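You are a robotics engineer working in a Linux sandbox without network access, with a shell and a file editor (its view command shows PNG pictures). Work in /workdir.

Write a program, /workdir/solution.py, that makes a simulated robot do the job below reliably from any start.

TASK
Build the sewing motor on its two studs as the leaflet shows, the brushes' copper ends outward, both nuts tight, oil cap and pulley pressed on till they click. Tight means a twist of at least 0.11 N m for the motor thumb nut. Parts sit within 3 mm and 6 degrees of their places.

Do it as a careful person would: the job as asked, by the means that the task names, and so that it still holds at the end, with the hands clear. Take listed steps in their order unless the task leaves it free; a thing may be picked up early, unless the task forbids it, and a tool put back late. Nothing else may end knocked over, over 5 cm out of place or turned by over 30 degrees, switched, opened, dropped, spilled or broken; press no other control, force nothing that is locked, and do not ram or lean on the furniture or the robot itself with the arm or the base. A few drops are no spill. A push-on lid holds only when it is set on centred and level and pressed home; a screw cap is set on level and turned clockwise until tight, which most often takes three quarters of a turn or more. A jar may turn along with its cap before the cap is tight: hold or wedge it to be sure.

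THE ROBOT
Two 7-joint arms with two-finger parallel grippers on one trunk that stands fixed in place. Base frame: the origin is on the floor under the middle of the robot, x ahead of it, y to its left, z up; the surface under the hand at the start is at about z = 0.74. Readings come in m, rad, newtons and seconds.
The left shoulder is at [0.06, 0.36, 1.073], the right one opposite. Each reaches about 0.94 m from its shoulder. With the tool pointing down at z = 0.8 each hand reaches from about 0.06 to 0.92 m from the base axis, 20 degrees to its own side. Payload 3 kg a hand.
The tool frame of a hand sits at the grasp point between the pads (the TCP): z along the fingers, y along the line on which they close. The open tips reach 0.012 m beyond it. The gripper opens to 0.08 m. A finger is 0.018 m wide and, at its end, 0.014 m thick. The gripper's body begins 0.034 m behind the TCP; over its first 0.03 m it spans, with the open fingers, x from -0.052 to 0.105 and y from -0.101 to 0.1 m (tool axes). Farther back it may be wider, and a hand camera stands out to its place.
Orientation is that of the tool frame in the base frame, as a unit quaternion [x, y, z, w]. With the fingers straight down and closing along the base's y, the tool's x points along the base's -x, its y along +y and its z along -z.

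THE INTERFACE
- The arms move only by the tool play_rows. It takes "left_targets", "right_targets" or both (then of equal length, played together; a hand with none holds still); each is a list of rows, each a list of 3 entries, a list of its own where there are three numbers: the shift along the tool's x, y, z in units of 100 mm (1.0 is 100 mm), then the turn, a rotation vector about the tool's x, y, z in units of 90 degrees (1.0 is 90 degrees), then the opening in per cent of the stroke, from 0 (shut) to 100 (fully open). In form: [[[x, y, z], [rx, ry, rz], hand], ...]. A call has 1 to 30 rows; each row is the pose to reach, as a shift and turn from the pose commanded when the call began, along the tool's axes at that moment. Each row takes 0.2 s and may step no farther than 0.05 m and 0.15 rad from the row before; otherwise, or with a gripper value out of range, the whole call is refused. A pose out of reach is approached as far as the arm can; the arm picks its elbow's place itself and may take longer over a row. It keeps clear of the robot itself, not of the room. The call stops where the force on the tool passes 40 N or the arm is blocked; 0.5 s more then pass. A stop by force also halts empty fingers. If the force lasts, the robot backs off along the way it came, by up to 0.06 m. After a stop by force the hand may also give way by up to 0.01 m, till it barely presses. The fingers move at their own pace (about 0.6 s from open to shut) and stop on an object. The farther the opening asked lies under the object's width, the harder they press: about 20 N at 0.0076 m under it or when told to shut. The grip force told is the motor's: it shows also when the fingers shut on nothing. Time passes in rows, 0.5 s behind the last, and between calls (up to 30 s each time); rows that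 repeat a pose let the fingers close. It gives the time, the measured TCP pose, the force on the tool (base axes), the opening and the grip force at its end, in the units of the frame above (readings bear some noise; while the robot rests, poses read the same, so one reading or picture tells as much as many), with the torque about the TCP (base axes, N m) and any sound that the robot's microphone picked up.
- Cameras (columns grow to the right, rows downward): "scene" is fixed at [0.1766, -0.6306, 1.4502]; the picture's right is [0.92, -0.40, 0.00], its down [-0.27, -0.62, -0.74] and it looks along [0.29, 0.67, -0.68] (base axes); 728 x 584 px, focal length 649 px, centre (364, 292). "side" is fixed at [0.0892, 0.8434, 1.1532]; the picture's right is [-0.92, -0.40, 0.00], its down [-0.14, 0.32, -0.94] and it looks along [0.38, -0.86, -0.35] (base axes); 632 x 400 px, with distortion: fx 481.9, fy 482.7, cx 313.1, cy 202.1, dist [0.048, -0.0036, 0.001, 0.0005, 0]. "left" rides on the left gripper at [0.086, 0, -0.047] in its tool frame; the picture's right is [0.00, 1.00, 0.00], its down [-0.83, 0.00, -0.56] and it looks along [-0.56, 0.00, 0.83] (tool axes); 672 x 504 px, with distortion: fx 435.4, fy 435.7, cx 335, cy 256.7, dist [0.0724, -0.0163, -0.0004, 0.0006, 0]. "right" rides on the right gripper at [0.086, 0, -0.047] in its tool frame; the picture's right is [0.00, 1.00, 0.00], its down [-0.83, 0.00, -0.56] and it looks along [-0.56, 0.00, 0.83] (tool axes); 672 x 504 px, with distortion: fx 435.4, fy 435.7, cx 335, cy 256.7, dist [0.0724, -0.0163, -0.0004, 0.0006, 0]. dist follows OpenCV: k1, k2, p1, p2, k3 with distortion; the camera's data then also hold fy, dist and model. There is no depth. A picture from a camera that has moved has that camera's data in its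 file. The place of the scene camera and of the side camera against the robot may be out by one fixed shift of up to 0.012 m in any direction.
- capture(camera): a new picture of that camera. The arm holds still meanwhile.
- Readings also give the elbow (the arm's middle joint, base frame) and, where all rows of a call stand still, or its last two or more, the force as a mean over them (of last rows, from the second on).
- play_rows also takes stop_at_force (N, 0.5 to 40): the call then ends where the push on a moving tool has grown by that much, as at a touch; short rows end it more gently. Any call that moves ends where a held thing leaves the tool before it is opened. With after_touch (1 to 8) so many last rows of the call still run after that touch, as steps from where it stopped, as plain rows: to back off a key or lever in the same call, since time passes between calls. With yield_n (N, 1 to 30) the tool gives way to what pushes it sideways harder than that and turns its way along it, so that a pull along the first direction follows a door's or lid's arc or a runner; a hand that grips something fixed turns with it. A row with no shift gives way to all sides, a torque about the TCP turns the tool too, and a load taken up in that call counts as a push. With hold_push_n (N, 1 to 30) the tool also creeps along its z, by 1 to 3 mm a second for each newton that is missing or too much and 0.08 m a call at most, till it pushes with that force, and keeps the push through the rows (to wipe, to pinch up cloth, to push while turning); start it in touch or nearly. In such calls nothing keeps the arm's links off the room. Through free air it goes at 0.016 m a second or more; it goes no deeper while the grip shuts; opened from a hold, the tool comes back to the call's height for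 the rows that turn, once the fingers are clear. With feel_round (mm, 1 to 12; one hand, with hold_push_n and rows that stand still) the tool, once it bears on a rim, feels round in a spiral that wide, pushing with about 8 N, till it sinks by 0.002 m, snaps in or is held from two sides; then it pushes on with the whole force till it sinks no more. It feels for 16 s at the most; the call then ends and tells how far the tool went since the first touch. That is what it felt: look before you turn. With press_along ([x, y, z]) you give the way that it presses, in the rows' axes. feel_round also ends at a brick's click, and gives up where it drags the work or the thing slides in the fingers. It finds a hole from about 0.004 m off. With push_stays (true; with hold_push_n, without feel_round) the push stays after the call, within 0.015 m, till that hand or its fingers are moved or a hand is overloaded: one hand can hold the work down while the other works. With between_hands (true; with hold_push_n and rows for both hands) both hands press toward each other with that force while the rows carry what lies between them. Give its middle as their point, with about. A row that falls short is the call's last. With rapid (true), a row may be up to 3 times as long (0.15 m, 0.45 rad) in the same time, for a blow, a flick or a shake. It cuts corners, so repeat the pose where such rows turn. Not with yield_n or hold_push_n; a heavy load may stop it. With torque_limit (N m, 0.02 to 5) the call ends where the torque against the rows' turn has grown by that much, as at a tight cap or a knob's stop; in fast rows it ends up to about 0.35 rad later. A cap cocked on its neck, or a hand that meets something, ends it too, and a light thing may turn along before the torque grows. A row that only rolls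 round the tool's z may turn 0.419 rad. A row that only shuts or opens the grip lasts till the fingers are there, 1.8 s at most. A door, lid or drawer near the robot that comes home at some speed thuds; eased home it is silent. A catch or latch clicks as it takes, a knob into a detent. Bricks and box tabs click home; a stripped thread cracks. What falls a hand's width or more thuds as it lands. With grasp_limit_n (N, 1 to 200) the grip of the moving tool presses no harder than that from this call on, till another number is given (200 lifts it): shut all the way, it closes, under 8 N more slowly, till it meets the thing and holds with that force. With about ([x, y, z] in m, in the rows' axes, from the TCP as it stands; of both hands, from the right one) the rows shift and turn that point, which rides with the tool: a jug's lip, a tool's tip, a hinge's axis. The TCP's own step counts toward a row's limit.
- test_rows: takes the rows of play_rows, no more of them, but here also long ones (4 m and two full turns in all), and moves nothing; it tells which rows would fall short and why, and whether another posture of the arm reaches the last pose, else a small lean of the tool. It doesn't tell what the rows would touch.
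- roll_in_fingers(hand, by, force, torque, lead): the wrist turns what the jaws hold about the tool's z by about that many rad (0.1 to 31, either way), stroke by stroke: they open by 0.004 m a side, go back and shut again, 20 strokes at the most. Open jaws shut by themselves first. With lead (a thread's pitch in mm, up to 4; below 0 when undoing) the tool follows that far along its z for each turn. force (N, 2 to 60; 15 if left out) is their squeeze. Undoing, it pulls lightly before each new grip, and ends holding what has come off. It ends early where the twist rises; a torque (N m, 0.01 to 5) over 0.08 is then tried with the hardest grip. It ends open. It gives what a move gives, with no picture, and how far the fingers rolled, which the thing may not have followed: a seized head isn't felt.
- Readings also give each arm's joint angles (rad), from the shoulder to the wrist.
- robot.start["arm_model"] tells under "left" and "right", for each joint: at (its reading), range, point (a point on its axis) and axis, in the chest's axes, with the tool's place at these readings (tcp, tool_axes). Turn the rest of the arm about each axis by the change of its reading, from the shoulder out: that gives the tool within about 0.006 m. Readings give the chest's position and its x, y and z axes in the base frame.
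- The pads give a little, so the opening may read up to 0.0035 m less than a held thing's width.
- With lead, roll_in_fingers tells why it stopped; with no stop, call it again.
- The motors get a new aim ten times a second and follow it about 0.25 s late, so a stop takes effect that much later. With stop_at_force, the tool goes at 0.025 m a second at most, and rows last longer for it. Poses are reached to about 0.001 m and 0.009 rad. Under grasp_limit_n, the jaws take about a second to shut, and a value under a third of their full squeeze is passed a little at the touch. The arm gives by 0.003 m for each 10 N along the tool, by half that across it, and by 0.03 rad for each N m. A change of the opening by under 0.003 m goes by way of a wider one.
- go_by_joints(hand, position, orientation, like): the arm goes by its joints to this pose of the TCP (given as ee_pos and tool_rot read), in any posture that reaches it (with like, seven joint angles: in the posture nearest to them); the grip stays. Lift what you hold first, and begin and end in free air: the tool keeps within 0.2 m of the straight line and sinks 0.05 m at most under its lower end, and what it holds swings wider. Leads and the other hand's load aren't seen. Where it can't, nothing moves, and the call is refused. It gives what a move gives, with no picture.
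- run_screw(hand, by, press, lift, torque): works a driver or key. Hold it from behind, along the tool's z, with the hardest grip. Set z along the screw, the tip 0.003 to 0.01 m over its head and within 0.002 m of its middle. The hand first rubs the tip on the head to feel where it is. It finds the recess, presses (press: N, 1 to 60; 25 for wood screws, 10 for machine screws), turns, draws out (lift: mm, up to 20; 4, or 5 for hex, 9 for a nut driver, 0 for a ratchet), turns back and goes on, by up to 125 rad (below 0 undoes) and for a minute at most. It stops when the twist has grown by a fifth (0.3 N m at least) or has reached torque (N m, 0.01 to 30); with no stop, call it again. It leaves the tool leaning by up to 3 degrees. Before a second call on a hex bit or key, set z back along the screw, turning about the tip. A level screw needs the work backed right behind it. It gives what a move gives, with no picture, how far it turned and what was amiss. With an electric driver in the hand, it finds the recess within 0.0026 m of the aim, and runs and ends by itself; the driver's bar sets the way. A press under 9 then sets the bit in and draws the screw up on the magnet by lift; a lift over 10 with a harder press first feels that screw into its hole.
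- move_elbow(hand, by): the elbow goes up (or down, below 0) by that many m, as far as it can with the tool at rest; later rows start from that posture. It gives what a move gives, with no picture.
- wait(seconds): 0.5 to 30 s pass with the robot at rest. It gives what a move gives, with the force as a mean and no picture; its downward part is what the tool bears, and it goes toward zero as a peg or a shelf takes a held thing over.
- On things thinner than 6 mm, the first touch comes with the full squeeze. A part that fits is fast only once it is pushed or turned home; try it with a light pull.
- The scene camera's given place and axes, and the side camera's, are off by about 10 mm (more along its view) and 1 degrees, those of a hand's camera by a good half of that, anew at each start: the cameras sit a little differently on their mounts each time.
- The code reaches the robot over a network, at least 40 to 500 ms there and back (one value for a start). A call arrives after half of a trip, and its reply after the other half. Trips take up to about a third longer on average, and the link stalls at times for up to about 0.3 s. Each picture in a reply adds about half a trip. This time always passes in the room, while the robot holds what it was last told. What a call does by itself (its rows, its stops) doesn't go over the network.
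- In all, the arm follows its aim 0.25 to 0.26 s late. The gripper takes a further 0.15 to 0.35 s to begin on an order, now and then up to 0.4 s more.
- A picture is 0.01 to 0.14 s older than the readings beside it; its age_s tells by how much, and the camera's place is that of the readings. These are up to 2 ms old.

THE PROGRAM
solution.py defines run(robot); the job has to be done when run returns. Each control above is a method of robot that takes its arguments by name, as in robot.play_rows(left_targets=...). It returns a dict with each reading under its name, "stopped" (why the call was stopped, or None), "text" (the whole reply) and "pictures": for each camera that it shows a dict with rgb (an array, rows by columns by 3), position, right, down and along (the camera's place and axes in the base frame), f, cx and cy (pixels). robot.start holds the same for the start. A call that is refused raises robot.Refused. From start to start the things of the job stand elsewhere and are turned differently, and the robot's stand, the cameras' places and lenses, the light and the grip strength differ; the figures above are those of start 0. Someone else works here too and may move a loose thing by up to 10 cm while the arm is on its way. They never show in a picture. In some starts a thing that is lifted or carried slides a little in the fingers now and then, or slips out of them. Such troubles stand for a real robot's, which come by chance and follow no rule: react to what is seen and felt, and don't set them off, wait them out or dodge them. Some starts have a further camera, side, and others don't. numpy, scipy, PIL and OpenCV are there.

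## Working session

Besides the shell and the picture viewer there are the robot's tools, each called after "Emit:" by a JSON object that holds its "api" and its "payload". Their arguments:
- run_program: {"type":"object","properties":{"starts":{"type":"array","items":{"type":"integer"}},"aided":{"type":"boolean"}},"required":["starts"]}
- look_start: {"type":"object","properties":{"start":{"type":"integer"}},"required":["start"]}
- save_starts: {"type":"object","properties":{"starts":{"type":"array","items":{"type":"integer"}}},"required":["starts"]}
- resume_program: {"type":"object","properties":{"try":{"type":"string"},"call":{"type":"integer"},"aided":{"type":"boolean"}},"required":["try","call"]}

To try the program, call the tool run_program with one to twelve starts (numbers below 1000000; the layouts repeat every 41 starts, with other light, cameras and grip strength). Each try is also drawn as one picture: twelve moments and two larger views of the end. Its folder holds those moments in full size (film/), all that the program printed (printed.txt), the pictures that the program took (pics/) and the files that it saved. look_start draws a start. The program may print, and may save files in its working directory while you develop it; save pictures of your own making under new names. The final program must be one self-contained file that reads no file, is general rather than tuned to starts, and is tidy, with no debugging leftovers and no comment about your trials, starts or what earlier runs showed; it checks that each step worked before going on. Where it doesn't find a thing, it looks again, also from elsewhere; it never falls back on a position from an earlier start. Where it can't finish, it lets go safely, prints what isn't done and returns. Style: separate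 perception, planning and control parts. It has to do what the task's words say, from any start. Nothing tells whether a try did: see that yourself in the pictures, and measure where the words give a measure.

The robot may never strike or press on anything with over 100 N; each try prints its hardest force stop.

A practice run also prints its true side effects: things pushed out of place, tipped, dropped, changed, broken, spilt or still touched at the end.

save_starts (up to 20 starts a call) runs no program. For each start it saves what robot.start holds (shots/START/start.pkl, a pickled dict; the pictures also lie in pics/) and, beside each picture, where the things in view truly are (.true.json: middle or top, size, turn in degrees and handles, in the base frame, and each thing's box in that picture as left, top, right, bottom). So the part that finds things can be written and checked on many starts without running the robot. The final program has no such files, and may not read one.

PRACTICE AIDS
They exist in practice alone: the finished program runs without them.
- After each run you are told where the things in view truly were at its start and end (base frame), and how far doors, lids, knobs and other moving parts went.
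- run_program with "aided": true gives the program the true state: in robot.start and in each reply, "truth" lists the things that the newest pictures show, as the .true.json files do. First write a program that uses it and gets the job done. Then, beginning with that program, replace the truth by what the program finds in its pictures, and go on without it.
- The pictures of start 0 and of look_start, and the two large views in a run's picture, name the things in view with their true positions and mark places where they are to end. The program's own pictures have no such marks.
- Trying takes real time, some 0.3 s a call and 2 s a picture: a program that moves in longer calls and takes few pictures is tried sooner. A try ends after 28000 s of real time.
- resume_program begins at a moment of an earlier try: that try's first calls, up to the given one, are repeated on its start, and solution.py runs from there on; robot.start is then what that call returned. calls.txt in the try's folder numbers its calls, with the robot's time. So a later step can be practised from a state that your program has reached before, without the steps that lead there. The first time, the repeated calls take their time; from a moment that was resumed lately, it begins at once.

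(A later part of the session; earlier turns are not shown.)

```bash
cd /workdir; cat src/e3_track.py src/m_bench.py
```

```text
# ======================================================================================
# Perception: keeping track of what is known
# ======================================================================================

GRIPPED_SPREAD = np.array([0.02 * MM, 0.2 * MM, 1 * MM, 0.05 * DEG, 0.05 * DEG, 0.1 * DEG])
SEATED_SPREAD = np.array([0.3 * MM, 0.3 * MM, 3 * MM, 2 * DEG, 2 * DEG, 2 * DEG])
SLID_SPREAD = np.array([5 * MM, 0.2 * MM, 3 * MM, 0.2 * DEG, 8 * DEG, 0.3 * DEG])
LEANING_SPREAD = np.array([4 * MM, 4 * MM, 0.1 * MM, 4 * DEG, 4 * DEG, 0.1 * DEG])
COCKED_SPREAD = np.array([0.7 * MM, 0.7 * MM, 0.7 * MM, 8 * DEG, 8 * DEG, 8 * DEG])
SHAFT_END = Kind("shaft end", [Lathe([(0, 108, 0), (3.1, 108, 0), (3.1, 120.6), (1.9, 122), (0, 122)])], ["steel"])


def screens_for(room, part):
    """The parts that may hide some of this one."""
    return [other for other in room.parts if other is not part and other.kind is not EMPTY_PEG
            and np.linalg.norm(other.middle - part.middle) < other.shape.radius + part.shape.radius + 0.03]


def refit(views, part, reach, screens=(), spread=FLAT_SPREAD):
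    """The part, at its own height, where the views show it within reach of its known place; with the merit of that."""
    near = sorted(seen_in(views, part.middle), key=lambda view: -view.scale_at(part.middle))[:3] or views[:1]
    pose = shifted(part.pose, slid(near[0], part.shape, part.pose, reach)[1] - part.middle) if reach else part.pose
    found = Part(part.kind, fit(near, part.shape, pose, spread, screens=screens), part.on_peg, part.sure)
    found.merit = merit_of(near, found, screens)
    return found


def find_base(room, views, known=()):
    """The motor's base, from single views whose cameras need not be calibrated."""
    found = []
    for spot, view in likely_spots(BASE, busy_spots(room, views, known))[:10]:
        found += filter(None, [best_at(room, [view], BASE, spot, view, [])])
        if any(sighting.merit > SURE for sighting in found):
            break
    return best_of(found, LIKELY)


def find_pegged(room, views):
    """The parts on the board's own pegs; the board's pose is made to suit them."""
    places = np.array([place for _, place in PEGS]) * MM
    parts = [refit(views, Part(kind, room.board @ frame(place), on_peg=True), 0.006) for (kind, _), place in zip(PEGS, places)]
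    seen = apply(inverse(room.board), [part.pose[:3, 3] for part in parts])
    good = np.array([part.merit > 0.35 for part in parts]) & (np.linalg.norm(seen - places, axis=1) < 0.008)
    if good.sum() >= 3:
        a, b = places[good] - places[good].mean(0), seen[good] - seen[good].mean(0)
        change = upright((0, 0, 0), np.arctan2(np.cross(a, b)[:, 2].sum(), np.sum(a[:, :2] * b[:, :2])))
        room.board = room.board @ shifted(change, (seen[good].mean(0) - apply(change, places[good].mean(0))) * [1, 1, 0])
    return [part if ok else Part(part.kind, room.board @ frame(place), on_peg=True) for part, place, ok in zip(parts, places, good)]


def resight(room, view, part):
    """A part as a close view shows it, about where and as it is known to lie; None if the view doesn't bear that out."""
    if part.kind is ARMATURE and part.on_peg:
        pivot = room.berths[0].pose[:3, 3] + Z * STAND_DEPTH
        leans = [0 * X] + [turn(Z * bearing) @ X * lean for lean in np.array([3, 6, 9, 12]) * DEG
                           for bearing in np.arange(0, 6.2, min(0.8, 3 * DEG / lean))]
        poses = [frame(pivot, turn(lean)) @ frame(Z * -STAND_DEPTH) for lean in leans]
        poses.sort(key=lambda pose: -Outline.sketch(view, part.shape, pose).slide(pose, 2)[1])
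        found = [refit([view], Part(ARMATURE, pose, on_peg=True), 0, spread=LEANING_SPREAD) for pose in poses[:4]]
    else:
        found = [refit([view], part, reach, screens_for(room, part)) for reach in (0.002, 0.006)]
    return best_of(found, FAIR)


def identify(room, views, kinds, part):
    """What close views from several sides show at a part's place: it may be a look-alike, or lie another way."""
    screens, reach = screens_for(room, part), max(0.016, 0.6 * part.shape.radius)
    found = best_of(best_at(room, views, kind, part.middle, view, screens, reach) for kind in kinds for view in views)
    if len(views) > 2 and not best_of([found], SURE):
        found = best_of([found] + [tumbled_at(room, views, kind, part.middle, screens) for kind in kinds])
    return best_of([found], FAIR)


def find_tumbled(room, views, kind, known):
    """A part of a kind that leans on something or lies on the motor's base; None if the views show none."""
    tried, found = [], None
    for masks in (known, [part for part in known if part.kind is not BASE]):
        most = len(tried) + 3
        for spot, _ in likely_spots(kind, busy_spots(room, views, masks)):
            if len(tried) < most and all(np.linalg.norm(spot - other) > 0.012 + 0.4 * kind.shape.radius for other in tried):
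                tried.append(spot)
                found = best_of([found, tumbled_at(room, views, kind, spot, known)], (FAIR + SURE) / 2)
            if best_of([found], SURE):
                return found
    return found


def slide_between(shape, A, B):
    """How far a shape's middle shifts and its axis turns from one pose to another."""
    return np.linalg.norm(apply(A, shape.middle) - apply(B, shape.middle)), np.arccos(np.clip(A[:3, 2] @ B[:3, 2], -1, 1))


def risen(view, kind, in_hand, screens=()):
    """A held part's pose in the tool frame, moved up or down to where the view shows it."""
    across = unit(view.tool[:3, 1] * [1, 1, 0])
    axes = np.c_[np.cross(across, Z), across, Z]
    starts = [shifted(view.tool @ in_hand, Z * rise * MM) for rise in (0.3, 1.5, -0.9)]
    found = [Part(kind, fit([view], kind.shape, start, GRIPPED_SPREAD, axes, screens)) for start in starts]
    return inverse(view.tool) @ max(found, key=lambda part: edge_merit([view], part, screens)).pose


def measure_gripped(view, part, askew):
    """How a part that has just been gripped, and still lies on the ground, sits in the tool frame."""
    in_hand = inverse(view.tool) @ part.pose
    if askew:
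        return in_hand
    across = inverse(in_hand)[:3, 1]
    if part.kind.period:
        across = across * [1, 1, 0] if abs(across[2]) < 0.5 else across
        square = np.eye(3)[np.abs(across).argmax()] * np.sign(across[np.abs(across).argmax()])
        across = square if across @ square > np.cos(8 * DEG) else across
    else:
        across = across * [1, 1, 0]
    middle = apply(in_hand, part.shape.middle)
    R = swing(in_hand[:3, :3] @ across, Y) @ in_hand[:3, :3]
    return risen(view, part.kind, frame(middle * [1, 0, 1] - R @ part.shape.middle, R))


def measure_load(view, load, screens=()):
    """How a held part sits in the tool frame: as before, unless the view shows that it has slid."""
    def rated(in_hand):
        return edge_merit([view], Part(load.kind, view.tool @ in_hand), screens), in_hand

    def fitted(start):
        pose = fit([view], load.shape, view.tool @ start, SLID_SPREAD, view.tool[:3, :3], screens, (6, 4, 3, 2))
        return rated(inverse(view.tool) @ pose)

    kept = rated(load.in_hand)
    if kept[0] > 0.55:
        return load.in_hand
    starts = [frame([x, 0, z], turn(Y * pitch * DEG)) @ load.in_hand
              for x in np.arange(-6, 6.1, 2) * MM for z in np.arange(-2, 10.1, 2) * MM for pitch in (-16, -8, 0, 8, 16)]
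    edges = Outline.of(view, load.shape, view.tool @ load.in_hand, screens, 120)
    starts.sort(key=lambda start: -edges.slide(view.tool @ start, 2)[1])
    merit, in_hand = max(map(fitted, [load.in_hand] + starts[:5]), key=lambda result: result[0])
    moved = np.linalg.norm(edges.placed(view.tool @ in_hand)[0] - edges.placed(view.tool @ load.in_hand)[0], axis=1)
    if merit < max(kept[0] + 0.12, 0.3) or moved.mean() < 1.5:
        return load.in_hand
    sunk = rated(risen(view, load.kind, load.in_hand, screens))
    return sunk[1] if moved.mean() < 4 and sunk[0] > merit - 0.06 else in_hand


def held_part(view, load):
    return [Part(load.kind, view.tool @ load.in_hand)] if load else []


def measure_motor(view, motor, load=None):
    """Sets the motor to where a view shows its base; False if the view doesn't show it near its known place."""
    screens = [part for part in motor.parts[1:] if part.shape.radius > 0.016] + held_part(view, load)
    found = [refit([view], motor.base, reach, screens) for reach in (0, 0.012)]
    merit, _, base = max((edge_merit([view], base, screens), -k, base) for k, base in enumerate(found))
    if merit > 0.3:
        motor.move_to(frame([*base.pose[:2, 3], BOARD_Z], turn(Z * yaw_of(base.pose))))
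    return merit > 0.3


def measure_plate(view, motor, load):
    """Sets the brush plate, which has play on the studs, to where a view shows it."""
    plate = motor.last(PLATE)
    found = refit([view], plate, 0, [motor.base] + held_part(view, load))
    if found.merit > 0.3 and gap_between(found.pose, plate.pose)[0] < 0.002:
        plate.pose = found.pose


def measure_shaft(view, motor, load=None):
    """Sets the armature's lean to where a view shows the end of its shaft."""
    armature = motor.last(ARMATURE)
    foot = motor.base.pose @ frame(Z * 27 * MM)
    end = refit([view], Part(SHAFT_END, foot), 0.0025, held_part(view, load))
    if end.merit > 0.3 and gap_between(end.pose, foot)[0] < 0.0035:
        armature.pose = frame(foot[:3, 3], swing(Z, end.middle - foot[:3, 3]) @ foot[:3, :3])


def cocked_bushes(view, motor, seat):
    """The likeliest ways in which a bush lies cocked in the mouth of its bore."""
    axes = [turn(Z * bearing * DEG) @ turn(Y * tilt * DEG) for tilt in (30, 45, 60) for bearing in range(0, 360, 20)]
    poses = [frame(apply(seat, BUSH.shape.middle) + Z * 3.5 * MM - R @ BUSH.shape.middle, R) for R in axes]
    poses.sort(key=lambda pose: -Outline.sketch(view, BUSH.shape, pose).slide(pose, 3)[1])
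    found = [refit([view], Part(BUSH, pose), 0.001, motor.parts, COCKED_SPREAD) for pose in poses[:4]]
    return [bush for bush in found if tilt_of(bush.pose) > 20 * DEG and bush.merit > 0.45]


def measure_seated(view, motor, step):
    """The part of a step, as a view shows it at or over its seat."""
    seat = motor.way_in(step)
    rises = [0, *np.arange(2 * MM, min(step.entry - seat[2, 3], 0.04) + 2 * MM, 2.5 * MM)]
    found = [Part(step.kind, shifted(seat, Z * rise)) for rise in rises]
    found[1:] = sorted(found[1:], key=lambda part: -Outline.of(view, part.shape, part.pose, most=120).slide(part.pose, 3)[1])[:3]
    found = [refit([view], part, 0, motor.parts, SEATED_SPREAD) for part in found]
    if step.may_cock and found[0].merit < 0.43:
        found += cocked_bushes(view, motor, seat)
    return max(found, key=lambda part: part.merit + 0.04 * (part is found[0]))


# ======================================================================================
# The job: looking round
# ======================================================================================

SIDE_SLANT = 38 * DEG
SWEEP = [(-0.09, 0.33), (0.1, 0.33), (0.1, 0.11), (-0.09, 0.11)]


class Bench:
    """The two arms and what is known of the room; it takes the looks that keep this true."""

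    def __init__(self, robot):
        self.arms = [Arm(robot, side) for side in ("left", "right")]
        self.room = Room()
        self.motor = None
        self.doubted, self.refuted = [], []

    def make_way_for(self, arm):
        for other in self.arms:
            if other is not arm and self.room.board is not None:
                other.park(self.room)

    def see(self, point, distance, headings=ANY_HEADING, slant=0.0, arm=None):
        """Views of point: one, by the given arm or the one that is placed best, or none if no arm gets there."""
        for _ in range(3):
            looks = [(look[0] + 1.5 * looker.parked, looker, look[1:]) for looker in ([arm] if arm else self.arms)
                     if (look := plan_look(self.room, looker, point, distance, headings, slant))]
            if not looks:
                break
            _, looker, goal = min(looks, key=lambda look: look[0])
            try:
                self.make_way_for(looker)
                looker.travel(self.room, *goal, None if looker.load else FULL_OPENING)
                return [looker.look()]
            except Slipped:
                raise
            except Trouble as trouble:
                print(trouble)
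        return []

    def sweep(self, arm, heading=0.0, slant=0.0):
        """Views that cover the arm's half of the board and the table round it."""
        return [view for x, y in SWEEP for view in
                self.see(apply(self.room.board, [x, y * arm.chain.side, 0]), 0.33, [heading, heading + np.pi], slant, arm)]

    def circle(self, base, arm):
        """Close views of the base from four sides."""
        return [view for k in range(4) for view in
                self.see(base.middle, 0.21, [yaw_of(base.pose) + (25 + 90 * k) * DEG], CAMERA_PITCH, arm)]

    def survey(self, heading=0.0):
        """Finds the board, the base and the parts, and how the hand cameras sit."""
        room = self.room = Room()
        for arm in self.arms:
            arm.camera = Camera(arm.side)
            arm.move(at_height(arm.aim, 1.14))
        high = [view for arm in self.arms for view in
                self.see(np.array([0.52, 0.2 * arm.chain.side, BOARD_Z]), 0.54, [np.pi + heading], 8 * DEG, arm)]
        room.board = find_board(high)
        balance_colours(high)
        base = find_base(room, high) or find_base(room, [view for arm in self.arms for view in self.sweep(arm, heading + np.pi / 2)])
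        if base is None:
            raise Trouble("the motor's base isn't in sight")
        base = Part(BASE, upright([*base.pose[:2, 3], BOARD_Z], yaw_of(base.pose)))
        room.parts, wide, close = [base], [], []
        for arm in self.arms:
            wide += self.sweep(arm, heading)
            close += self.circle(base, arm)
        calibrate(high + wide + close, [base])
        if any(sum(edge_merit([view], base) > 0.3 for view in close if view.camera is arm.camera) < 2 for arm in self.arms):
            raise Trouble("the views of the base don't agree")
        del close
        room.board = find_board(wide)
        balance_colours(wide)
        room.parts += find_pegged(room, wide)
        room.set_stand(room.parts[-1])
        room.leaflet = find_leaflet(high + wide, room.board)
        self.motor = Motor(base)
        room.parts += find_parts(room, wide, LOOSE, room.parts)

    def loose(self, kind=None):
        """The known parts that still have to be fitted."""
        return [part for part in self.room.parts if part.kind in PINCHES and part not in self.motor.parts and kind in (None, part.kind)]

    def wanted(self):
        return [step.kind for step in STEPS[len(self.motor.parts) - 1:]]

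    def missing(self):
        """The kinds that still have to be fitted, and of which no loose part is known."""
        wanted = self.wanted()
        for part in self.loose():
            if part.kind in wanted:
                wanted.remove(part.kind)
        return wanted

    def unconfirmed(self, views):
        """The loose parts that the views don't show. Where they should, a large one is forgotten and a small one is in doubt."""
        unseen = []
        for part in (part for part in self.loose() if not part.on_peg):
            near = seen_in(views, part.middle, part.shape.radius)
            if not near or refit(near, part, 0.003, screens_for(self.room, part)).merit < LIKELY:
                part.sure &= not near
                if near and part.shape.radius > SMALL:
                    self.room.parts.remove(part)
                else:
                    unseen.append(part)
        return unseen

    def refresh(self, views, thorough=False):
        """Finds the parts that are missing or have moved into sight; if thorough, also those that lean or lie on something."""
        room, unseen, weak = self.room, self.unconfirmed(views), []
        for berth in room.berths:
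            found = berth.kind in self.missing() and first(resight(room, view, berth) for view in seen_in(views, berth.middle))
            if found and found.merit > SURE and not any(overlap(found, part) for part in self.loose()):
                room.put_back(found)
        phantoms = [part for part in self.refuted if sum(overlap(part, other) for other in self.refuted) > 1]
        for found in find_parts(room, views, self.missing(), room.parts + phantoms, [part.kind for part in unseen]):
            gaps = {part: np.linalg.norm(part.middle - found.middle) for part in unseen if part.kind is found.kind and part in room.parts}
            if found.kind not in self.missing() and min(gaps.values(), default=np.inf) < 0.13:
                room.parts.remove(min(gaps, key=gaps.get))
            if found.kind in self.missing():
                (weak if thorough and found.merit < SURE else room.parts).append(found)
        for kind in self.missing() if thorough else ():
            rivals = [part for part in weak if part.kind is kind and part not in room.parts]
            room.parts += filter(None, [best_of(rivals + [find_tumbled(room, views, kind, room.parts + phantoms)])])

    def examine(self, part, kinds=None):
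        """Looks closely, from two or three sides, at what lies in a loose part's place, and enters that instead."""
        room, views, found = self.room, [], None
        kinds = kinds or [kind for kind in look_alikes(part.kind) if kind in self.wanted()]
        distance = 0.14 + 2 * part.shape.radius
        for count in (1, 2, 3):
            views += self.see(part.middle, distance, open_sides(room, part, distance, SIDE_SLANT, views), SIDE_SLANT)
            found = identify(room, views, kinds, part) if count > 1 else None
            if found and found.merit > SURE:
                break
        room.parts.remove(part)
        if found:
            found.sure = True
            room.parts.append(found)
        else:
            self.refuted.append(part)
            self.look_near(part.middle)

    def examined(self, kind):
        """The loose parts of a kind, after a close look at those that need one."""
        for part in self.loose(kind):
            if not part.sure and part in self.room.parts:
                self.examine(part)
        return [part for part in self.loose(kind) if part.sure]

    def examine_look_alikes(self, kind):
        """Looks closely at the parts for which one of this kind may have been taken."""
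        for other in (other for other in look_alikes(kind) if other is not kind):
            for part in self.loose(other):
                part.sure = False
            self.examined(other)

    def doubt(self, part):
        """Follows up a look from over a part that didn't bear it out; one on a peg is given three such looks."""
        self.doubted.append(part)
        if not part.on_peg and part.shape.radius < SMALL:
            self.examine(part)
        elif not part.on_peg or self.doubted.count(part) > 2:
            self.room.parts.remove(part)
            self.look_near(part.middle)

    def look_near(self, place):
        """Looks over the ground round a place where a part was last: from above, and while that leaves a doubt, from two sides."""
        point, views, known = np.array([*place[:2], BOARD_Z]), [], list(self.room.parts)
        away = np.arctan2(*(point - self.motor.base.middle)[1::-1])
        for count, (headings, slant) in enumerate(((ANY_HEADING, 0), ([away + 60 * DEG], 26), ([away - 60 * DEG], 26))):
            weak = [part for part in self.loose() if part not in known and part.merit < SURE]
            if not views or weak or self.missing():
                views += self.see(point, 0.32, headings, slant * DEG)
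                self.room.parts = [part for part in self.room.parts if part not in weak]
                self.refresh(views, count == 2)

    def look_everywhere(self, turn_number):
        """Looks over the whole bench, from other sides each time."""
        heading, slant = [(90, 0), (45, 22), (135, 22), (0, 0)][turn_number % 4]
        arms = sorted(self.arms, key=lambda arm: arm.parked)
        self.refresh([view for arm in arms for view in self.sweep(arm, heading * DEG, slant * DEG)], thorough=True)

    def find_motor(self, arm):
        """Makes sure where the motor stands, looking from farther off."""
        motor = self.motor
        for distance, bearing in ((0.26, 60), (0.36, 150), (0.36, 100)):
            headings = yaw_of(motor.base.pose) + np.array([bearing, bearing + 180]) * DEG
            for view in self.see(motor.base.middle, distance, headings, 25 * DEG, arm):
                if measure_motor(view, motor, arm.load):
                    return
                known, base = motor.base.pose, find_base(self.room, [view], self.loose() + held_part(view, arm.load))
                if base:
                    motor.move_to(upright([*base.pose[:2, 3], BOARD_Z], yaw_of(turned_like(base, known))))
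                    if measure_motor(view, motor, arm.load):
                        return
                    motor.move_to(known)
        raise Trouble("the motor isn't in sight")

    def side_views(self, arm, step):
        """Views of a step's seat from one side and then the other; a motor that isn't where it was is found again."""
        made_sure, bearings = False, [90, -90]
        while bearings:
            seat, bearing = self.motor.seat(step), bearings.pop(0)
            for view in self.see(apply(seat, step.kind.shape.middle), 0.17, [yaw_of(seat) + bearing * DEG], 35 * DEG, arm):
                yield view
                if not made_sure and not measure_motor(view, self.motor):
                    self.find_motor(arm)
                    made_sure, bearings = True, bearings + [bearing]

    def inspect(self, arm, step, view=None):
        """A step's part as it sits on the motor: as the given view shows it, or from the sides if that leaves a doubt."""
        found = []
        for view in itertools.chain(filter(None, [view]), self.side_views(arm, step)):
            measure_motor(view, self.motor)
            found.append(measure_seated(view, self.motor, step))
            if found[-1].merit > 0.36 and self.motor.is_home(found[-1], step):
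                return found[-1]
        return max(found, key=lambda part: part.merit, default=Part(step.kind, self.motor.seat(step)))
```

```bash
cd /workdir; cat src/i_grip.py
```

```text
# ======================================================================================
# Planning: how to take a part, and where to set it down
# ======================================================================================

HOVER = 0.05
TOPPLING = 61 * DEG
MOTOR_LEEWAY = 0.038
WIDEST = FULL_OPENING - 4.5 * MM


class Pinch:
    """Two opposite faces that the fingers may close on, and the places of touch midway between them (part frame)."""

    def __init__(self, azimuth, width, along, heights, cost=0):
        self.azimuth, self.width, self.cost = azimuth * DEG, width * MM, cost
        self.across = turn(Z * self.azimuth) @ Y
        self.touch = apply(upright((0, 0, 0), self.azimuth), MM * np.array([(x, 0, z) for x in along for z in heights]))


def all_round(width, *bands, azimuths=range(0, 180, 15), cost=0):
    heights = np.concatenate([np.arange(low, high + 0.1) for low, high in bands])
    return [Pinch(azimuth, width, [0], heights, cost) for azimuth in azimuths]


def flats_and_ends(along, flats, ends):
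    return [Pinch(0, 53.8, along, flats)] + all_round(67.8, ends, azimuths=range(50, 131, 20))


# The first pinch of a kind is the one by which it is fitted; for round parts they all are alike.
PINCHES = {BUSH: all_round(15.9, (0.7, 12.7)), WICK: all_round(28, (0.4, 6.4)), FAN: all_round(39.6, (0.3, 7.3)),
           WASHER: all_round(15.9, (0.2, 3.2)), CAP: all_round(33.8, (0.4, 7.4)), SLEEVE: all_round(11.7, (0.4, 9.4)),
           NUT: all_round(17.8, (5, 12.8)), PULLEY: all_round(21.9, (0, 2), (10, 14)),
           ARMATURE: all_round(33.8, (40, 62)) + all_round(6.2, (82, 100), azimuths=[0], cost=6) + all_round(6.2, (102, 120), azimuths=[0], cost=9),
           PLATE: flats_and_ends((-3, 0, 3), (0.5, 2, 4, 6), (0.5, 15.5)),
           FIELD: flats_and_ends(range(-16, 17, 4), range(4, 41, 4), (4, 41)),
           SHIELD: flats_and_ends((-8, -4, 0, 4, 8), (19.5, 22, 24.5), (4, 24)),
           BRUSH: [Pinch(0, 15.7, (-2.8, -1, 1, 2.8), (3.5, 5.5, 7.5, 9.5, 11.5)), Pinch(90, 5.8, (-4, -2, 0, 2, 4), range(1, 12, 2))]}


class Hold:
    """How the tool sits on a part (in the part's frame), the width between the pads, and how the part is to be set down."""

    def __init__(self, tool, width, cost=0.0, down=None, askew=False):
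        self.tool, self.width, self.cost, self.down, self.askew = tool, width, cost, down, askew


class Stop:
    """A tool pose to go to, the pose from which it is approached (hover), and the arm's posture there."""

    def __init__(self, index, pose, hover, posture, opening, cost):
        self.index, self.pose, self.hover, self.posture, self.opening, self.cost = index, pose, hover, posture, opening, cost


class Transfer:
    """One arm takes a part; it then fits it, or (with put) sets it down at the pose down."""

    def __init__(self, arm, part, hold, pick, put=None, down=None):
        self.arm, self.part, self.hold, self.pick, self.put, self.down = arm, part, hold, pick, put, down


class Push:
    """One fingertip of an open hand comes down behind a part, at the stop start, and pushes it along by way."""

    def __init__(self, arm, part, start, way):
        self.arm, self.part, self.start, self.way = arm, part, start, way


def squared(part):
    """A part's pose; that of a round one turned about its axis so that its y is level."""
    if part.kind.period or abs(wrap(tilt_of(part.pose), np.pi)) < 0.5 * DEG:
        return part.pose
    return part.pose @ upright((0, 0, 0), np.arctan2(-part.pose[2, 1], -part.pose[2, 0]))


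def stops(room, arm, poses, hovers, costs, widths, ignore=(), load=None):
    """Those of the poses that the arm reaches and that leave room for open fingers, roughly the best first."""
    poses, hovers = np.array(poses), np.array(hovers)
    costs = costs + dislike(arm, hovers)
    for width in set(widths):
        alike = np.flatnonzero(np.array(widths) == width)
        costs[alike[room.fixed_gap(poses[alike], hand_boxes(width + 4 * MM)) < 0.8 * MM]] = np.inf
    usable = np.flatnonzero(np.isfinite(costs))
    if not len(usable):
        return
    Q, effort = arm.chain.postures(poses[usable], arm.joints)
    waiting = []
    for k in np.argsort(effort + costs[usable])[:np.isfinite(effort).sum()]:
        index, cost = usable[k], effort[k] + costs[usable[k]]
        while waiting and waiting[0].cost <= cost:
            yield waiting.pop(0)
        path = np.array([poses[index], *line_between(poses[index], hovers[index], 4)])
        gaps = {}
        for opening in np.minimum(widths[index] + np.array([14, 9, 4.5]) * MM, FULL_OPENING):
            if room.fixed_gap(path, hand_boxes(opening)).min() > 0.8 * MM:
                gaps[opening] = min(room.parts_gap(path, hand_boxes(opening, load), ignore).min(), (opening - widths[index]) / 2)
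                if gaps[opening] > 4.4 * MM:
                    break
        opening = max(gaps, key=gaps.get, default=None)
        if opening and gaps[opening] > 1 * MM:
            postures, ok = arm.chain.follows(path, Q[k])
            if ok.all() and room.arm_gap(arm.chain, postures[[0, -1]], ignore).min() > 0:
                tight = 0.6 * max(0, 5 - gaps[opening] / MM)
                waiting = sorted(waiting + [Stop(index, poses[index], hovers[index], postures[-1], opening, cost + tight)],
                                 key=lambda stop: stop.cost)
    yield from waiting


def picks(room, arm, part, holds, ignore=()):
    poses = [squared(part) @ hold.tool for hold in holds]
    return stops(room, arm, poses, [pose @ frame(Z * -HOVER) for pose in poses], [hold.cost for hold in holds],
                 [hold.width for hold in holds], [part, *ignore])


def fitting_holds(step, on_peg=True):
    """The holds by which a part can be fitted: straight from above."""
    pinches = PINCHES[step.kind][:1] if step.kind.period else [pinch for pinch in PINCHES[step.kind] if not pinch.cost]
    tips = step.tips if on_peg else max(step.tips, 1.2 * MM)
    return [Hold(frame(Z * (tips + FINGER_TIP), grip_axes(pinch.azimuth + half)) @ frame(X * -step.lead), step.width or pinch.width)
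            for pinch in pinches for half in (0, np.pi)]


def seat_stops(room, arm, motor, step):
    """For the two headings along the studs' line (seat frame: 0 or half a turn): how the arm gets to the seat, if at all."""
    found = {}
    for half, hold in enumerate(fitting_holds(step)[:2]):
        pose = motor.seat(step) @ hold.tool
        pose[2, 3] = max(pose[2, 3], LOWEST_BETWEEN_STUDS)
        hover = pose.copy()
        hover[2, 3] = STUD_TOP + step.tips + FINGER_TIP + 0.027
        stop = next(stops(room, arm, [pose], [hover], [0], [hold.width], motor.parts), None)
        if stop and step.kind is NUT:
            rolled = np.array([pose @ upright((0, 0, 0), roll) for roll in np.linspace(-STROKE, STROKE, 5) / 2])
            postures, ok = arm.chain.follows(rolled, stop.posture)
            clear = room.hand_gap(rolled, stop.opening, ignore=motor.parts).min() > 0.002
            stop = stop if ok.all() and clear and room.arm_gap(arm.chain, postures, motor.parts).min() > 0 else None
        if stop:
            found[half] = stop
    return found


def plan_seating(room, arm, motor, step):
    """How an arm gets to a step's seat with what it holds: the half turn (0 or 1) and the stop."""
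    seats = seat_stops(room, arm, motor, step)
    if step.kind is BRUSH and arm.load:
        seats = {half: stop for half, stop in seats.items() if (arm.load.in_hand[0, 0] < 0) == half}
    if not seats:
        raise Trouble("the %s arm doesn't reach the motor" % arm.side)
    return min(seats.items(), key=lambda seat: seat[1].cost)


def plan_fitting(room, seats, step, part, ignore=(), most=np.inf):
    """The best way to take a part so that it can go straight to its seat; seats has each arm's seat_stops."""
    if tilt_of(part.pose) > 50 * DEG:
        return None
    plans = []
    for arm, reached in seats.items():
        holds = [hold for k, hold in enumerate(fitting_holds(step, part.on_peg)) if reached and (step.kind is not BRUSH or k in reached)]
        pick = next(picks(room, arm, part, holds, ignore), None) if holds else None
        if pick and pick.cost < most:
            cost = pick.cost + min(stop.cost for stop in reached.values()) + 0.7 * arm.parked
            plans.append((cost, Transfer(arm, part, holds[pick.index], pick)))
    return min(plans, key=lambda plan: plan[0], default=(0, None))[1]


def rightings(part, pinch):
    """How a part may be turned about a pinch to be set down: upright, or on its side if it is upside down.

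    It may be let go somewhat short of that, to settle by itself; a flat part that can't stand on its side is let go
    as soon as it will topple upright. Gives pairs of its axes when set down and a cost.
    """
    up = squared(part)[2, :3]
    angle = np.arctan2(np.cross(up, Z) @ pinch.across, up[2])
    shorts = (0,) if part.kind is ARMATURE else (0, 7, 14, 21)
    if abs(angle) < 135 * DEG:
        return [(turn(pinch.across * np.sign(angle) * short * DEG), short / 5) for short in shorts]
    if part.kind in (CAP, FAN):
        return [(turn(pinch.across * side * TOPPLING), 0) for side in (1, -1)]
    sides = [side for side in (1, -1) for rest in part.kind.rests if abs(rest[2, 2]) < 0.5
             and (not part.kind.period or turn(pinch.across * side * np.pi / 2)[2] @ rest[2] > 0.9)]
    return [(turn(pinch.across * side * (90 + short) * DEG), short / 7) for side in sides for short in shorts]


def topples(down):
    return abs(tilt_of(down) - TOPPLING) < 1e-6


def levelled(R):
    """The axes that a part takes when it is let go on level ground."""
    axis = R[:, 2]
    return swing(axis, axis * ([0, 0, 1] if abs(axis[2]) > 0.42 else [1, 1, 0])) @ R


def seat_pads(room, part, pinch, width, axes, down, lift):
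    """Where the pads cover most of a pinch while the palm clears the part and the tips clear the ground, at both ends of the way."""
    pose, centre = squared(part), pinch.touch.mean(0)
    grid = np.array(list(itertools.product(np.arange(-8, 8.1, 1), [0], np.arange(-20, 2, 0.5)))) * MM
    touch = ((pinch.touch - centre) @ axes)[None] - grid[:, None]
    covered = (np.abs(touch[..., 0]) < 7.5 * MM) & (touch[..., 2] > -4 * MM) & (touch[..., 2] < FINGER_TIP - 0.6 * MM)
    spans = [np.where(covered, touch[..., k], -1).max(1) - np.where(covered, touch[..., k], 1).min(1) for k in (0, 2)]
    span = np.where(covered.any(1), np.hypot(*spans), 0)
    tips = centre + (grid[:, None] + box_corners(hand_boxes(width + 6 * MM)[:1])) @ axes.T
    clear = (room.headroom(apply(pose, tips)).min(1) > 1.0 * MM) & ((tips @ down[2]).min(1) + lift > (part.shape.points @ down[2]).min() + 0.6 * MM)
    points = (part.shape.points - centre) @ axes
    clear &= grid[:, 2] < points[np.abs(points[:, 0]) < 0.026, 2].min() + 0.0285
    merit = np.where(clear & (span > 3 * MM), np.minimum(span, 0.012) - 0.25 * np.abs(grid[:, 0]) - 0.05 * np.abs(grid[:, 2] + 0.004), -1)
    k = merit.argmax()
    return frame(centre + axes @ grid[k], axes), 250 * (0.012 - merit[k]) if merit[k] > 0 else np.inf


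def shifting_holds(room, part, righting, askew):
    """The holds by which a part can be set down elsewhere: as it lies, or (righting) standing better than that.

    With askew, the fingers meet the part at a slant, as they have to in tight places.
    """
    holds, R = [], squared(part)[:3, :3]
    in_stand = righting and part.kind is ARMATURE
    skews = [(0, 0)]
    if askew:
        skews = [(12, 0), (-12, 0)] + [(0, a) for a in (15, -15, 30, -30) if part.kind is BRUSH or abs(R[2, 2]) < 0.5]
    leans = (0, -14, 20) if askew else (0, 15, -12, -20, -29, 30, 39, 47)
    as_it_lies = [(levelled(R), 0)] + [(R, 4)] * bool(8 * DEG < tilt_of(R) < 25 * DEG)
    for pinch, (roll, twist), sign in itertools.product(PINCHES[part.kind], np.array(skews) * DEG, (1, -1)):
        y = sign * pinch.across
        level = abs(R[2] @ y)
        if level > (0.47 if part.kind.period or abs(R[2, 2]) > 0.5 else 0.03):
            continue
        z = unit(-R[2] + (R[2] @ y) * y)
        square = np.c_[np.cross(y, z), y, z] @ turn(Z * twist) @ turn(X * roll)
        width = pinch.width + min(np.ptp(part.shape.points @ z), 0.016) * np.sin(abs(roll)) + 0.016 * np.sin(abs(twist))
        for lean in np.array(leans) * DEG:
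            axes = square @ turn(Y * lean)
            for down, cost in rightings(part, pinch) if righting else as_it_lies:
                put_lean = np.arctan2((down @ axes)[2, 0], -(down @ axes)[2, 2])
                least, most, lift = (-50, 79, STAND_DEPTH) if in_stand else (-30.5, 93, 0.03) if topples(down) else (-30.5, 48.5, 0)
                if least * DEG < put_lean < most * DEG:
                    tool, grip_cost = seat_pads(room, part, pinch, width, axes, down, lift)
                    cost += grip_cost + pinch.cost + 2 * (lean ** 2 + put_lean ** 2 + level) + 4 * abs(twist)
                    if cost < np.inf and box_gap(hand_boxes(width)[3:], apply(inverse(tool), part.shape.points)) > 0.003:
                        holds.append(Hold(tool, width, cost, down, askew))
    return holds


def crowding(room, part, spots):
    """For spots where a part might lie: how much the things round them would hinder a hand, and the gap to the nearest part."""
    others = [other for other in room.parts if other is not part]
    gaps = np.array([np.linalg.norm((spots - other.middle)[:, :2], axis=1) - other.footprint - part.footprint for other in others])
    wanted = np.array([[0.11 if other.top > BOARD_Z + 0.06 else 0.05] for other in others])
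    return 25 * np.maximum(0.13 - room.leaflet_gap(spots), 0) + 40 * np.maximum(wanted - gaps, 0).sum(0), gaps.min(0)


def free_spots(room, part, motor, arms):
    """A few places on the board with room round them, within easy reach of the arms."""
    x, y = np.meshgrid(*[np.arange(0.05 - half, half - 0.045, 0.02) for half in BOARD_HALF])
    spots = apply(room.board, np.c_[x.ravel(), y.ravel(), 0 * x.ravel()])
    cost, gap = crowding(room, Part(part.kind, part.pose), spots)
    cost += np.where(gap < 0.015, np.inf, 2 * np.linalg.norm(spots - motor.base.middle, axis=1))
    for arm in arms:
        cost += 20 * np.maximum(np.abs(np.linalg.norm((spots - arm.chain.pivots[0])[:, :2], axis=1) - 0.54) - 0.12, 0)
    chosen = []
    for spot in spots[np.argsort(cost)[:np.isfinite(cost).sum()]]:
        if len(chosen) < 4 and all(np.linalg.norm(spot - other) > 0.05 for other in chosen):
            chosen.append(spot)
    return chosen


def plan_put(room, arm, part, hold, spots, then=lambda down: True, ignore=()):
    """Where to set down a part that is held so: (stop, the part's pose there) or None; then has to agree to that pose."""
    yaws = np.arange(0, 360, 30) * DEG
    if part.kind is ARMATURE and tilt_of(hold.down) < 50 * DEG:
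        downs = [upright(room.berths[0].pose[:3, 3], yaw) for yaw in yaws]
    else:
        downs = [room.rest_pose(part.shape, turn(Z * yaw) @ hold.down, spot) for spot in spots for yaw in yaws]
    lowest = apply(downs[0] @ hold.tool, box_corners(hand_boxes(hold.width + 14 * MM)))[:, 2].min() - BOARD_Z
    if topples(hold.down):
        downs, lowest = [shifted(down, Z * max(0, rise - lowest)) for rise in (0.005, 0.02) for down in downs], 0.005
    poses = [shifted(down @ hold.tool, Z * np.clip(0.001 - lowest, 0.0005, 0.008)) for down in downs]
    options = stops(room, arm, poses, [shifted(pose, Z * 0.04) for pose in poses], 0.4 * (np.arange(len(poses)) // len(yaws)),
                    [hold.width] * len(poses), [part, *ignore])
    for stop in itertools.islice(options, 4):
        if then(downs[stop.index]):
            return stop, downs[stop.index]
    return None


def plan_unloading(room, arm, motor, hold=None):
    """Where to set down what an arm holds: turned as hold has it if that can be, else much as it hangs in an upright hand."""
    load = arm.load
    part = Part(load.kind, arm.pose @ load.in_hand)
    spots = free_spots(room, part, motor, [arm])
    for down in ([hold.down] if hold else []) + [levelled(grip_axes(0, lean * DEG) @ load.in_hand[:3, :3]) for lean in (0, 30, -20)]:
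        put = plan_put(room, arm, part, Hold(inverse(load.in_hand), load.width + 1.2 * MM, down=down), spots) if spots else None
        if put:
            return put
    raise Trouble("no place to set down the %s" % load.kind.name)


def plan_lowering(room, arm):
    """The pose that an arm's load takes on the ground straight below it; None if something is in the way."""
    pose = arm.pose @ arm.load.in_hand
    down = room.rest_pose(arm.load.shape, pose[:3, :3], apply(pose, arm.load.shape.middle))
    way = line_between(arm.pose, shifted(down @ inverse(arm.load.in_hand), Z * 0.005), 12)
    standing = arm.load.kind is ARMATURE and tilt_of(down) < 50 * DEG
    gaps = room.hand_gap(way, arm.width + 0.006), room.parts_gap(way, hand_boxes(arm.width, arm.load_points))
    return None if standing or np.min(gaps) < 0 or not room.may_hold(down[:3, 3]) else down


def plan_shift(room, arms, motor, part, righting, askew=False, fitters=(), then=lambda down: True, ignore=()):
    """A way to take a part and set it down with room round it (the armature, when it is righted: in its stand)."""
    holds = shifting_holds(room, part, righting, askew)
    streams = [zip(picks(room, arm, part, holds, ignore), itertools.repeat(arm)) for arm in arms] if holds else []
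    for pick, arm in itertools.islice(heapq.merge(*streams, key=lambda option: option[0].cost), 12):
        spots = free_spots(room, part, motor, [arm] if arm in fitters else [arm, *fitters[:1]])
        put = plan_put(room, arm, part, holds[pick.index], spots, then, ignore) if spots else None
        if put:
            return Transfer(arm, part, holds[pick.index], pick, *put)
    return None


def slides_freely(room, part, way, ignore=()):
    """Whether nothing stands in the way of a part that is pushed along the ground."""
    others = [other for other in room.parts if other not in (part, *ignore) and not sunk_in(part, other)]
    slid = [Part(part.kind, shifted(part.pose, way * share)) for share in np.linspace(0, 1, 9)]
    headroom = [room.headroom(apply(there.pose, part.shape.core)).min() for there in slid]
    return min(headroom) > min(headroom[0], 0) - 0.002 and not any(sunk_in(there, other) for there in slid for other in others)


def ways_into_the_open(room, motor, part):
    """The shifts by which a part can slide to where there is more room, the best first."""
    bearings = np.r_[yaw_of(motor.base.pose) + np.arange(0, 360, 30) * DEG, yaw_of(room.board) + ANY_HEADING]
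    ways = np.array([0 * X] + [turn(Z * bearing) @ X * length for bearing in bearings for length in (0.04, 0.07)])
    cost = crowding(room, part, part.middle + ways)[0] + 30 * np.maximum(room.board_gap(part.middle + ways) + 0.03, 0)
    return [ways[k] for k in np.argsort(cost)
            if cost[k] < cost[0] and room.may_hold(part.middle + 1.5 * ways[k]) and slides_freely(room, part, ways[k])]


def ways_aside(room, motor, part):
    """The shifts by which the motor can slide away from a part beside it and stay well on the board; it is shifted but once."""
    middle, ways = motor.base.middle, [turn(Z * (yaw_of(motor.base.pose) + bearing)) @ X * MOTOR_LEEWAY for bearing in ANY_HEADING]
    if motor.was_pushed or part.bottom > BOARD_Z + 0.015 or np.linalg.norm((part.middle - middle)[:2]) > 0.1 + part.footprint:
        return []
    return [way for way in sorted(ways, key=lambda way: way @ (part.middle - middle))[:2]
            if room.board_gap(middle + way) < max(-0.04, room.board_gap(middle) + 0.005)
            and room.leaflet_gap(middle + way) > min(0.15, room.leaflet_gap(middle) - 0.005)
            and slides_freely(room, motor.base, 1.3 * way, motor.parts)]


def pushing_poses(part, way):
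    """Tool poses that put one fingertip of an open hand close behind a part, and their costs."""
    points, ahead = apply(part.pose, part.shape.points), unit(way)
    ground, height, aside = part.bottom, min(part.top - part.bottom, 0.02), np.cross(Z, ahead)
    tip = np.array(list(itertools.product(*np.linspace(*hand_boxes(FULL_OPENING)[0], 7).T)))
    poses, costs = [], []
    for heading, lean, roll, finger in itertools.product(range(0, 360, 18), (0, -20, 20, 42), (0, 15, 32), (1, -1)):
        R = grip_axes(np.arctan2(way[1], way[0]) + heading * DEG, lean * DEG) @ turn(X * finger * roll * DEG)
        low = tip * [1, finger, 1] @ R.T
        rise = ground + min(0.42 * height, 2.5 * MM) - low[:, 2].min()
        low = low[low[:, 2] + rise < ground + 0.9 * height]
        width, behind = np.ptp(low @ aside), (points @ ahead).min() - 0.004 - (low @ ahead).max()
        for offset in (0, 0.3, -0.3) if width > 0.006 else ():
            poses.append(frame(ahead * behind + aside * ((part.middle - low.mean(0)) @ aside + offset * width) + Z * rise, R))
            costs.append(abs(lean) / 30 + roll / 20 + 3 * abs(offset) + abs(wrap(heading, 90)) / 12)
    return np.array(poses), np.array(costs)


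def plan_push(room, arms, part, ways, ignore=()):
    """A push of a part along the first of the ways for which there is room; ignore has what moves with it."""
    for way in ways:
        poses, costs = pushing_poses(part, way)
        clear = room.parts_gap(poses, hand_boxes(FULL_OPENING)) > 1 * MM
        poses, costs, widths = poses[clear], costs[clear], [WIDEST] * clear.sum()
        streams = [zip(stops(room, arm, poses, poses @ frame(Z * -HOVER), costs, widths), itertools.repeat(arm)) for arm in arms if widths]
        for start, arm in itertools.islice(heapq.merge(*streams, key=lambda option: option[0].cost), 60):
            line = line_between(start.pose, shifted(start.pose, way), 12)
            postures, ok = arm.chain.follows(line, start.posture)
            gap = room.hand_gap(line, FULL_OPENING, ignore=[part, *ignore]).min()
            if ok.all() and gap > 0.8 * MM and room.arm_gap(arm.chain, postures, ignore).min() > 0:
                return Push(arm, part, start, way)
    return None


def plan_stroking(room, arm, motor, step, bush):
    """The push by which a fingertip strokes a cocked bush upright; between the studs it can only go across their line, or down."""
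    seat = motor.seat(step)
    lean = bush.pose[:3, 2] @ seat[:3, 1]
    way = seat[:3, 1] * -0.015 * np.sign(lean) * (abs(lean) > 0.2)
    poses = [at_height(shifted(seat @ hold.tool @ frame(Y * finger * (FULL_OPENING / 2 + 0.007)), -way), seat[2, 3] + 0.017 + FINGER_TIP)
             for hold in fitting_holds(step)[:2] for finger in (1, -1)]
    hovers = [at_height(pose, STUD_TOP + 0.04) for pose in poses]
    start = next(stops(room, arm, poses, hovers, 0, [WIDEST] * len(poses), motor.parts), None)
    if start is None:
        raise Trouble("no room to right the %s" % step.name)
    return Push(arm, bush, start, way)


def plan_step(room, arms, motor, step, parts):
    """The next move towards fitting one of the parts.

    That is a transfer straight to its seat, else one to a better place, else one that clears a neighbour away, else a push.
    """
    seats = {arm: seat_stops(room, arm, motor, step) for arm in arms}
    fitters = [arm for arm in arms if seats[arm]]
    if not fitters:
        raise Trouble("no arm reaches the motor")

    def shift(part, ignore=()):
        def can_go_on(down):
            there = Part(part.kind, settled(room, part.shape, down))
            if tilt_of(there.pose) < 50 * DEG:
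                return plan_fitting(room, seats, step, there, [part])
            return plan_shift(room, arms, motor, there, True, fitters=fitters, ignore=[part])

        ways = [(True, False)] * bool(tilt_of(part.pose) > 50 * DEG) + [(False, False), (False, True)]
        return first(plan_shift(room, arms, motor, part, righting, askew, fitters, can_go_on, ignore) for righting, askew in ways)

    def clearing(part):
        near = sorted((other for other in room.parts if other is not part and other.kind in PINCHES and other not in motor.parts
                       and not other.on_peg), key=lambda other: np.linalg.norm(other.middle - part.middle) - other.shape.radius)
        return first(plan_shift(room, arms, motor, other, False, askew) for other in near[:3]
                     if plan_fitting(room, seats, step, part, [other]) or shift(part, [other]) for askew in (False, True))

    def push(part):
        return (plan_push(room, arms, part, ways_into_the_open(room, motor, part)[:8])
                or plan_push(room, arms, motor.base, ways_aside(room, motor, part), motor.parts))

    parts = sorted(parts, key=lambda part: -part.merit)
    easy, any_way = (functools.partial(plan_fitting, room, seats, step, most=most) for most in (5.5, np.inf))
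    plan = first(way(part) for way in (easy, shift, any_way, clearing, push) for part in parts)
    if plan is None:
        raise Trouble("no way to take the %s" % step.kind.name, parts[0].middle)
    return plan


def settled(room, shape, down):
    """How a shape that is let go at a slant will come to lie."""
    return down if tilt_of(down) < 0.5 * DEG else room.rest_pose(shape, levelled(down[:3, :3]), apply(down, shape.middle))
```

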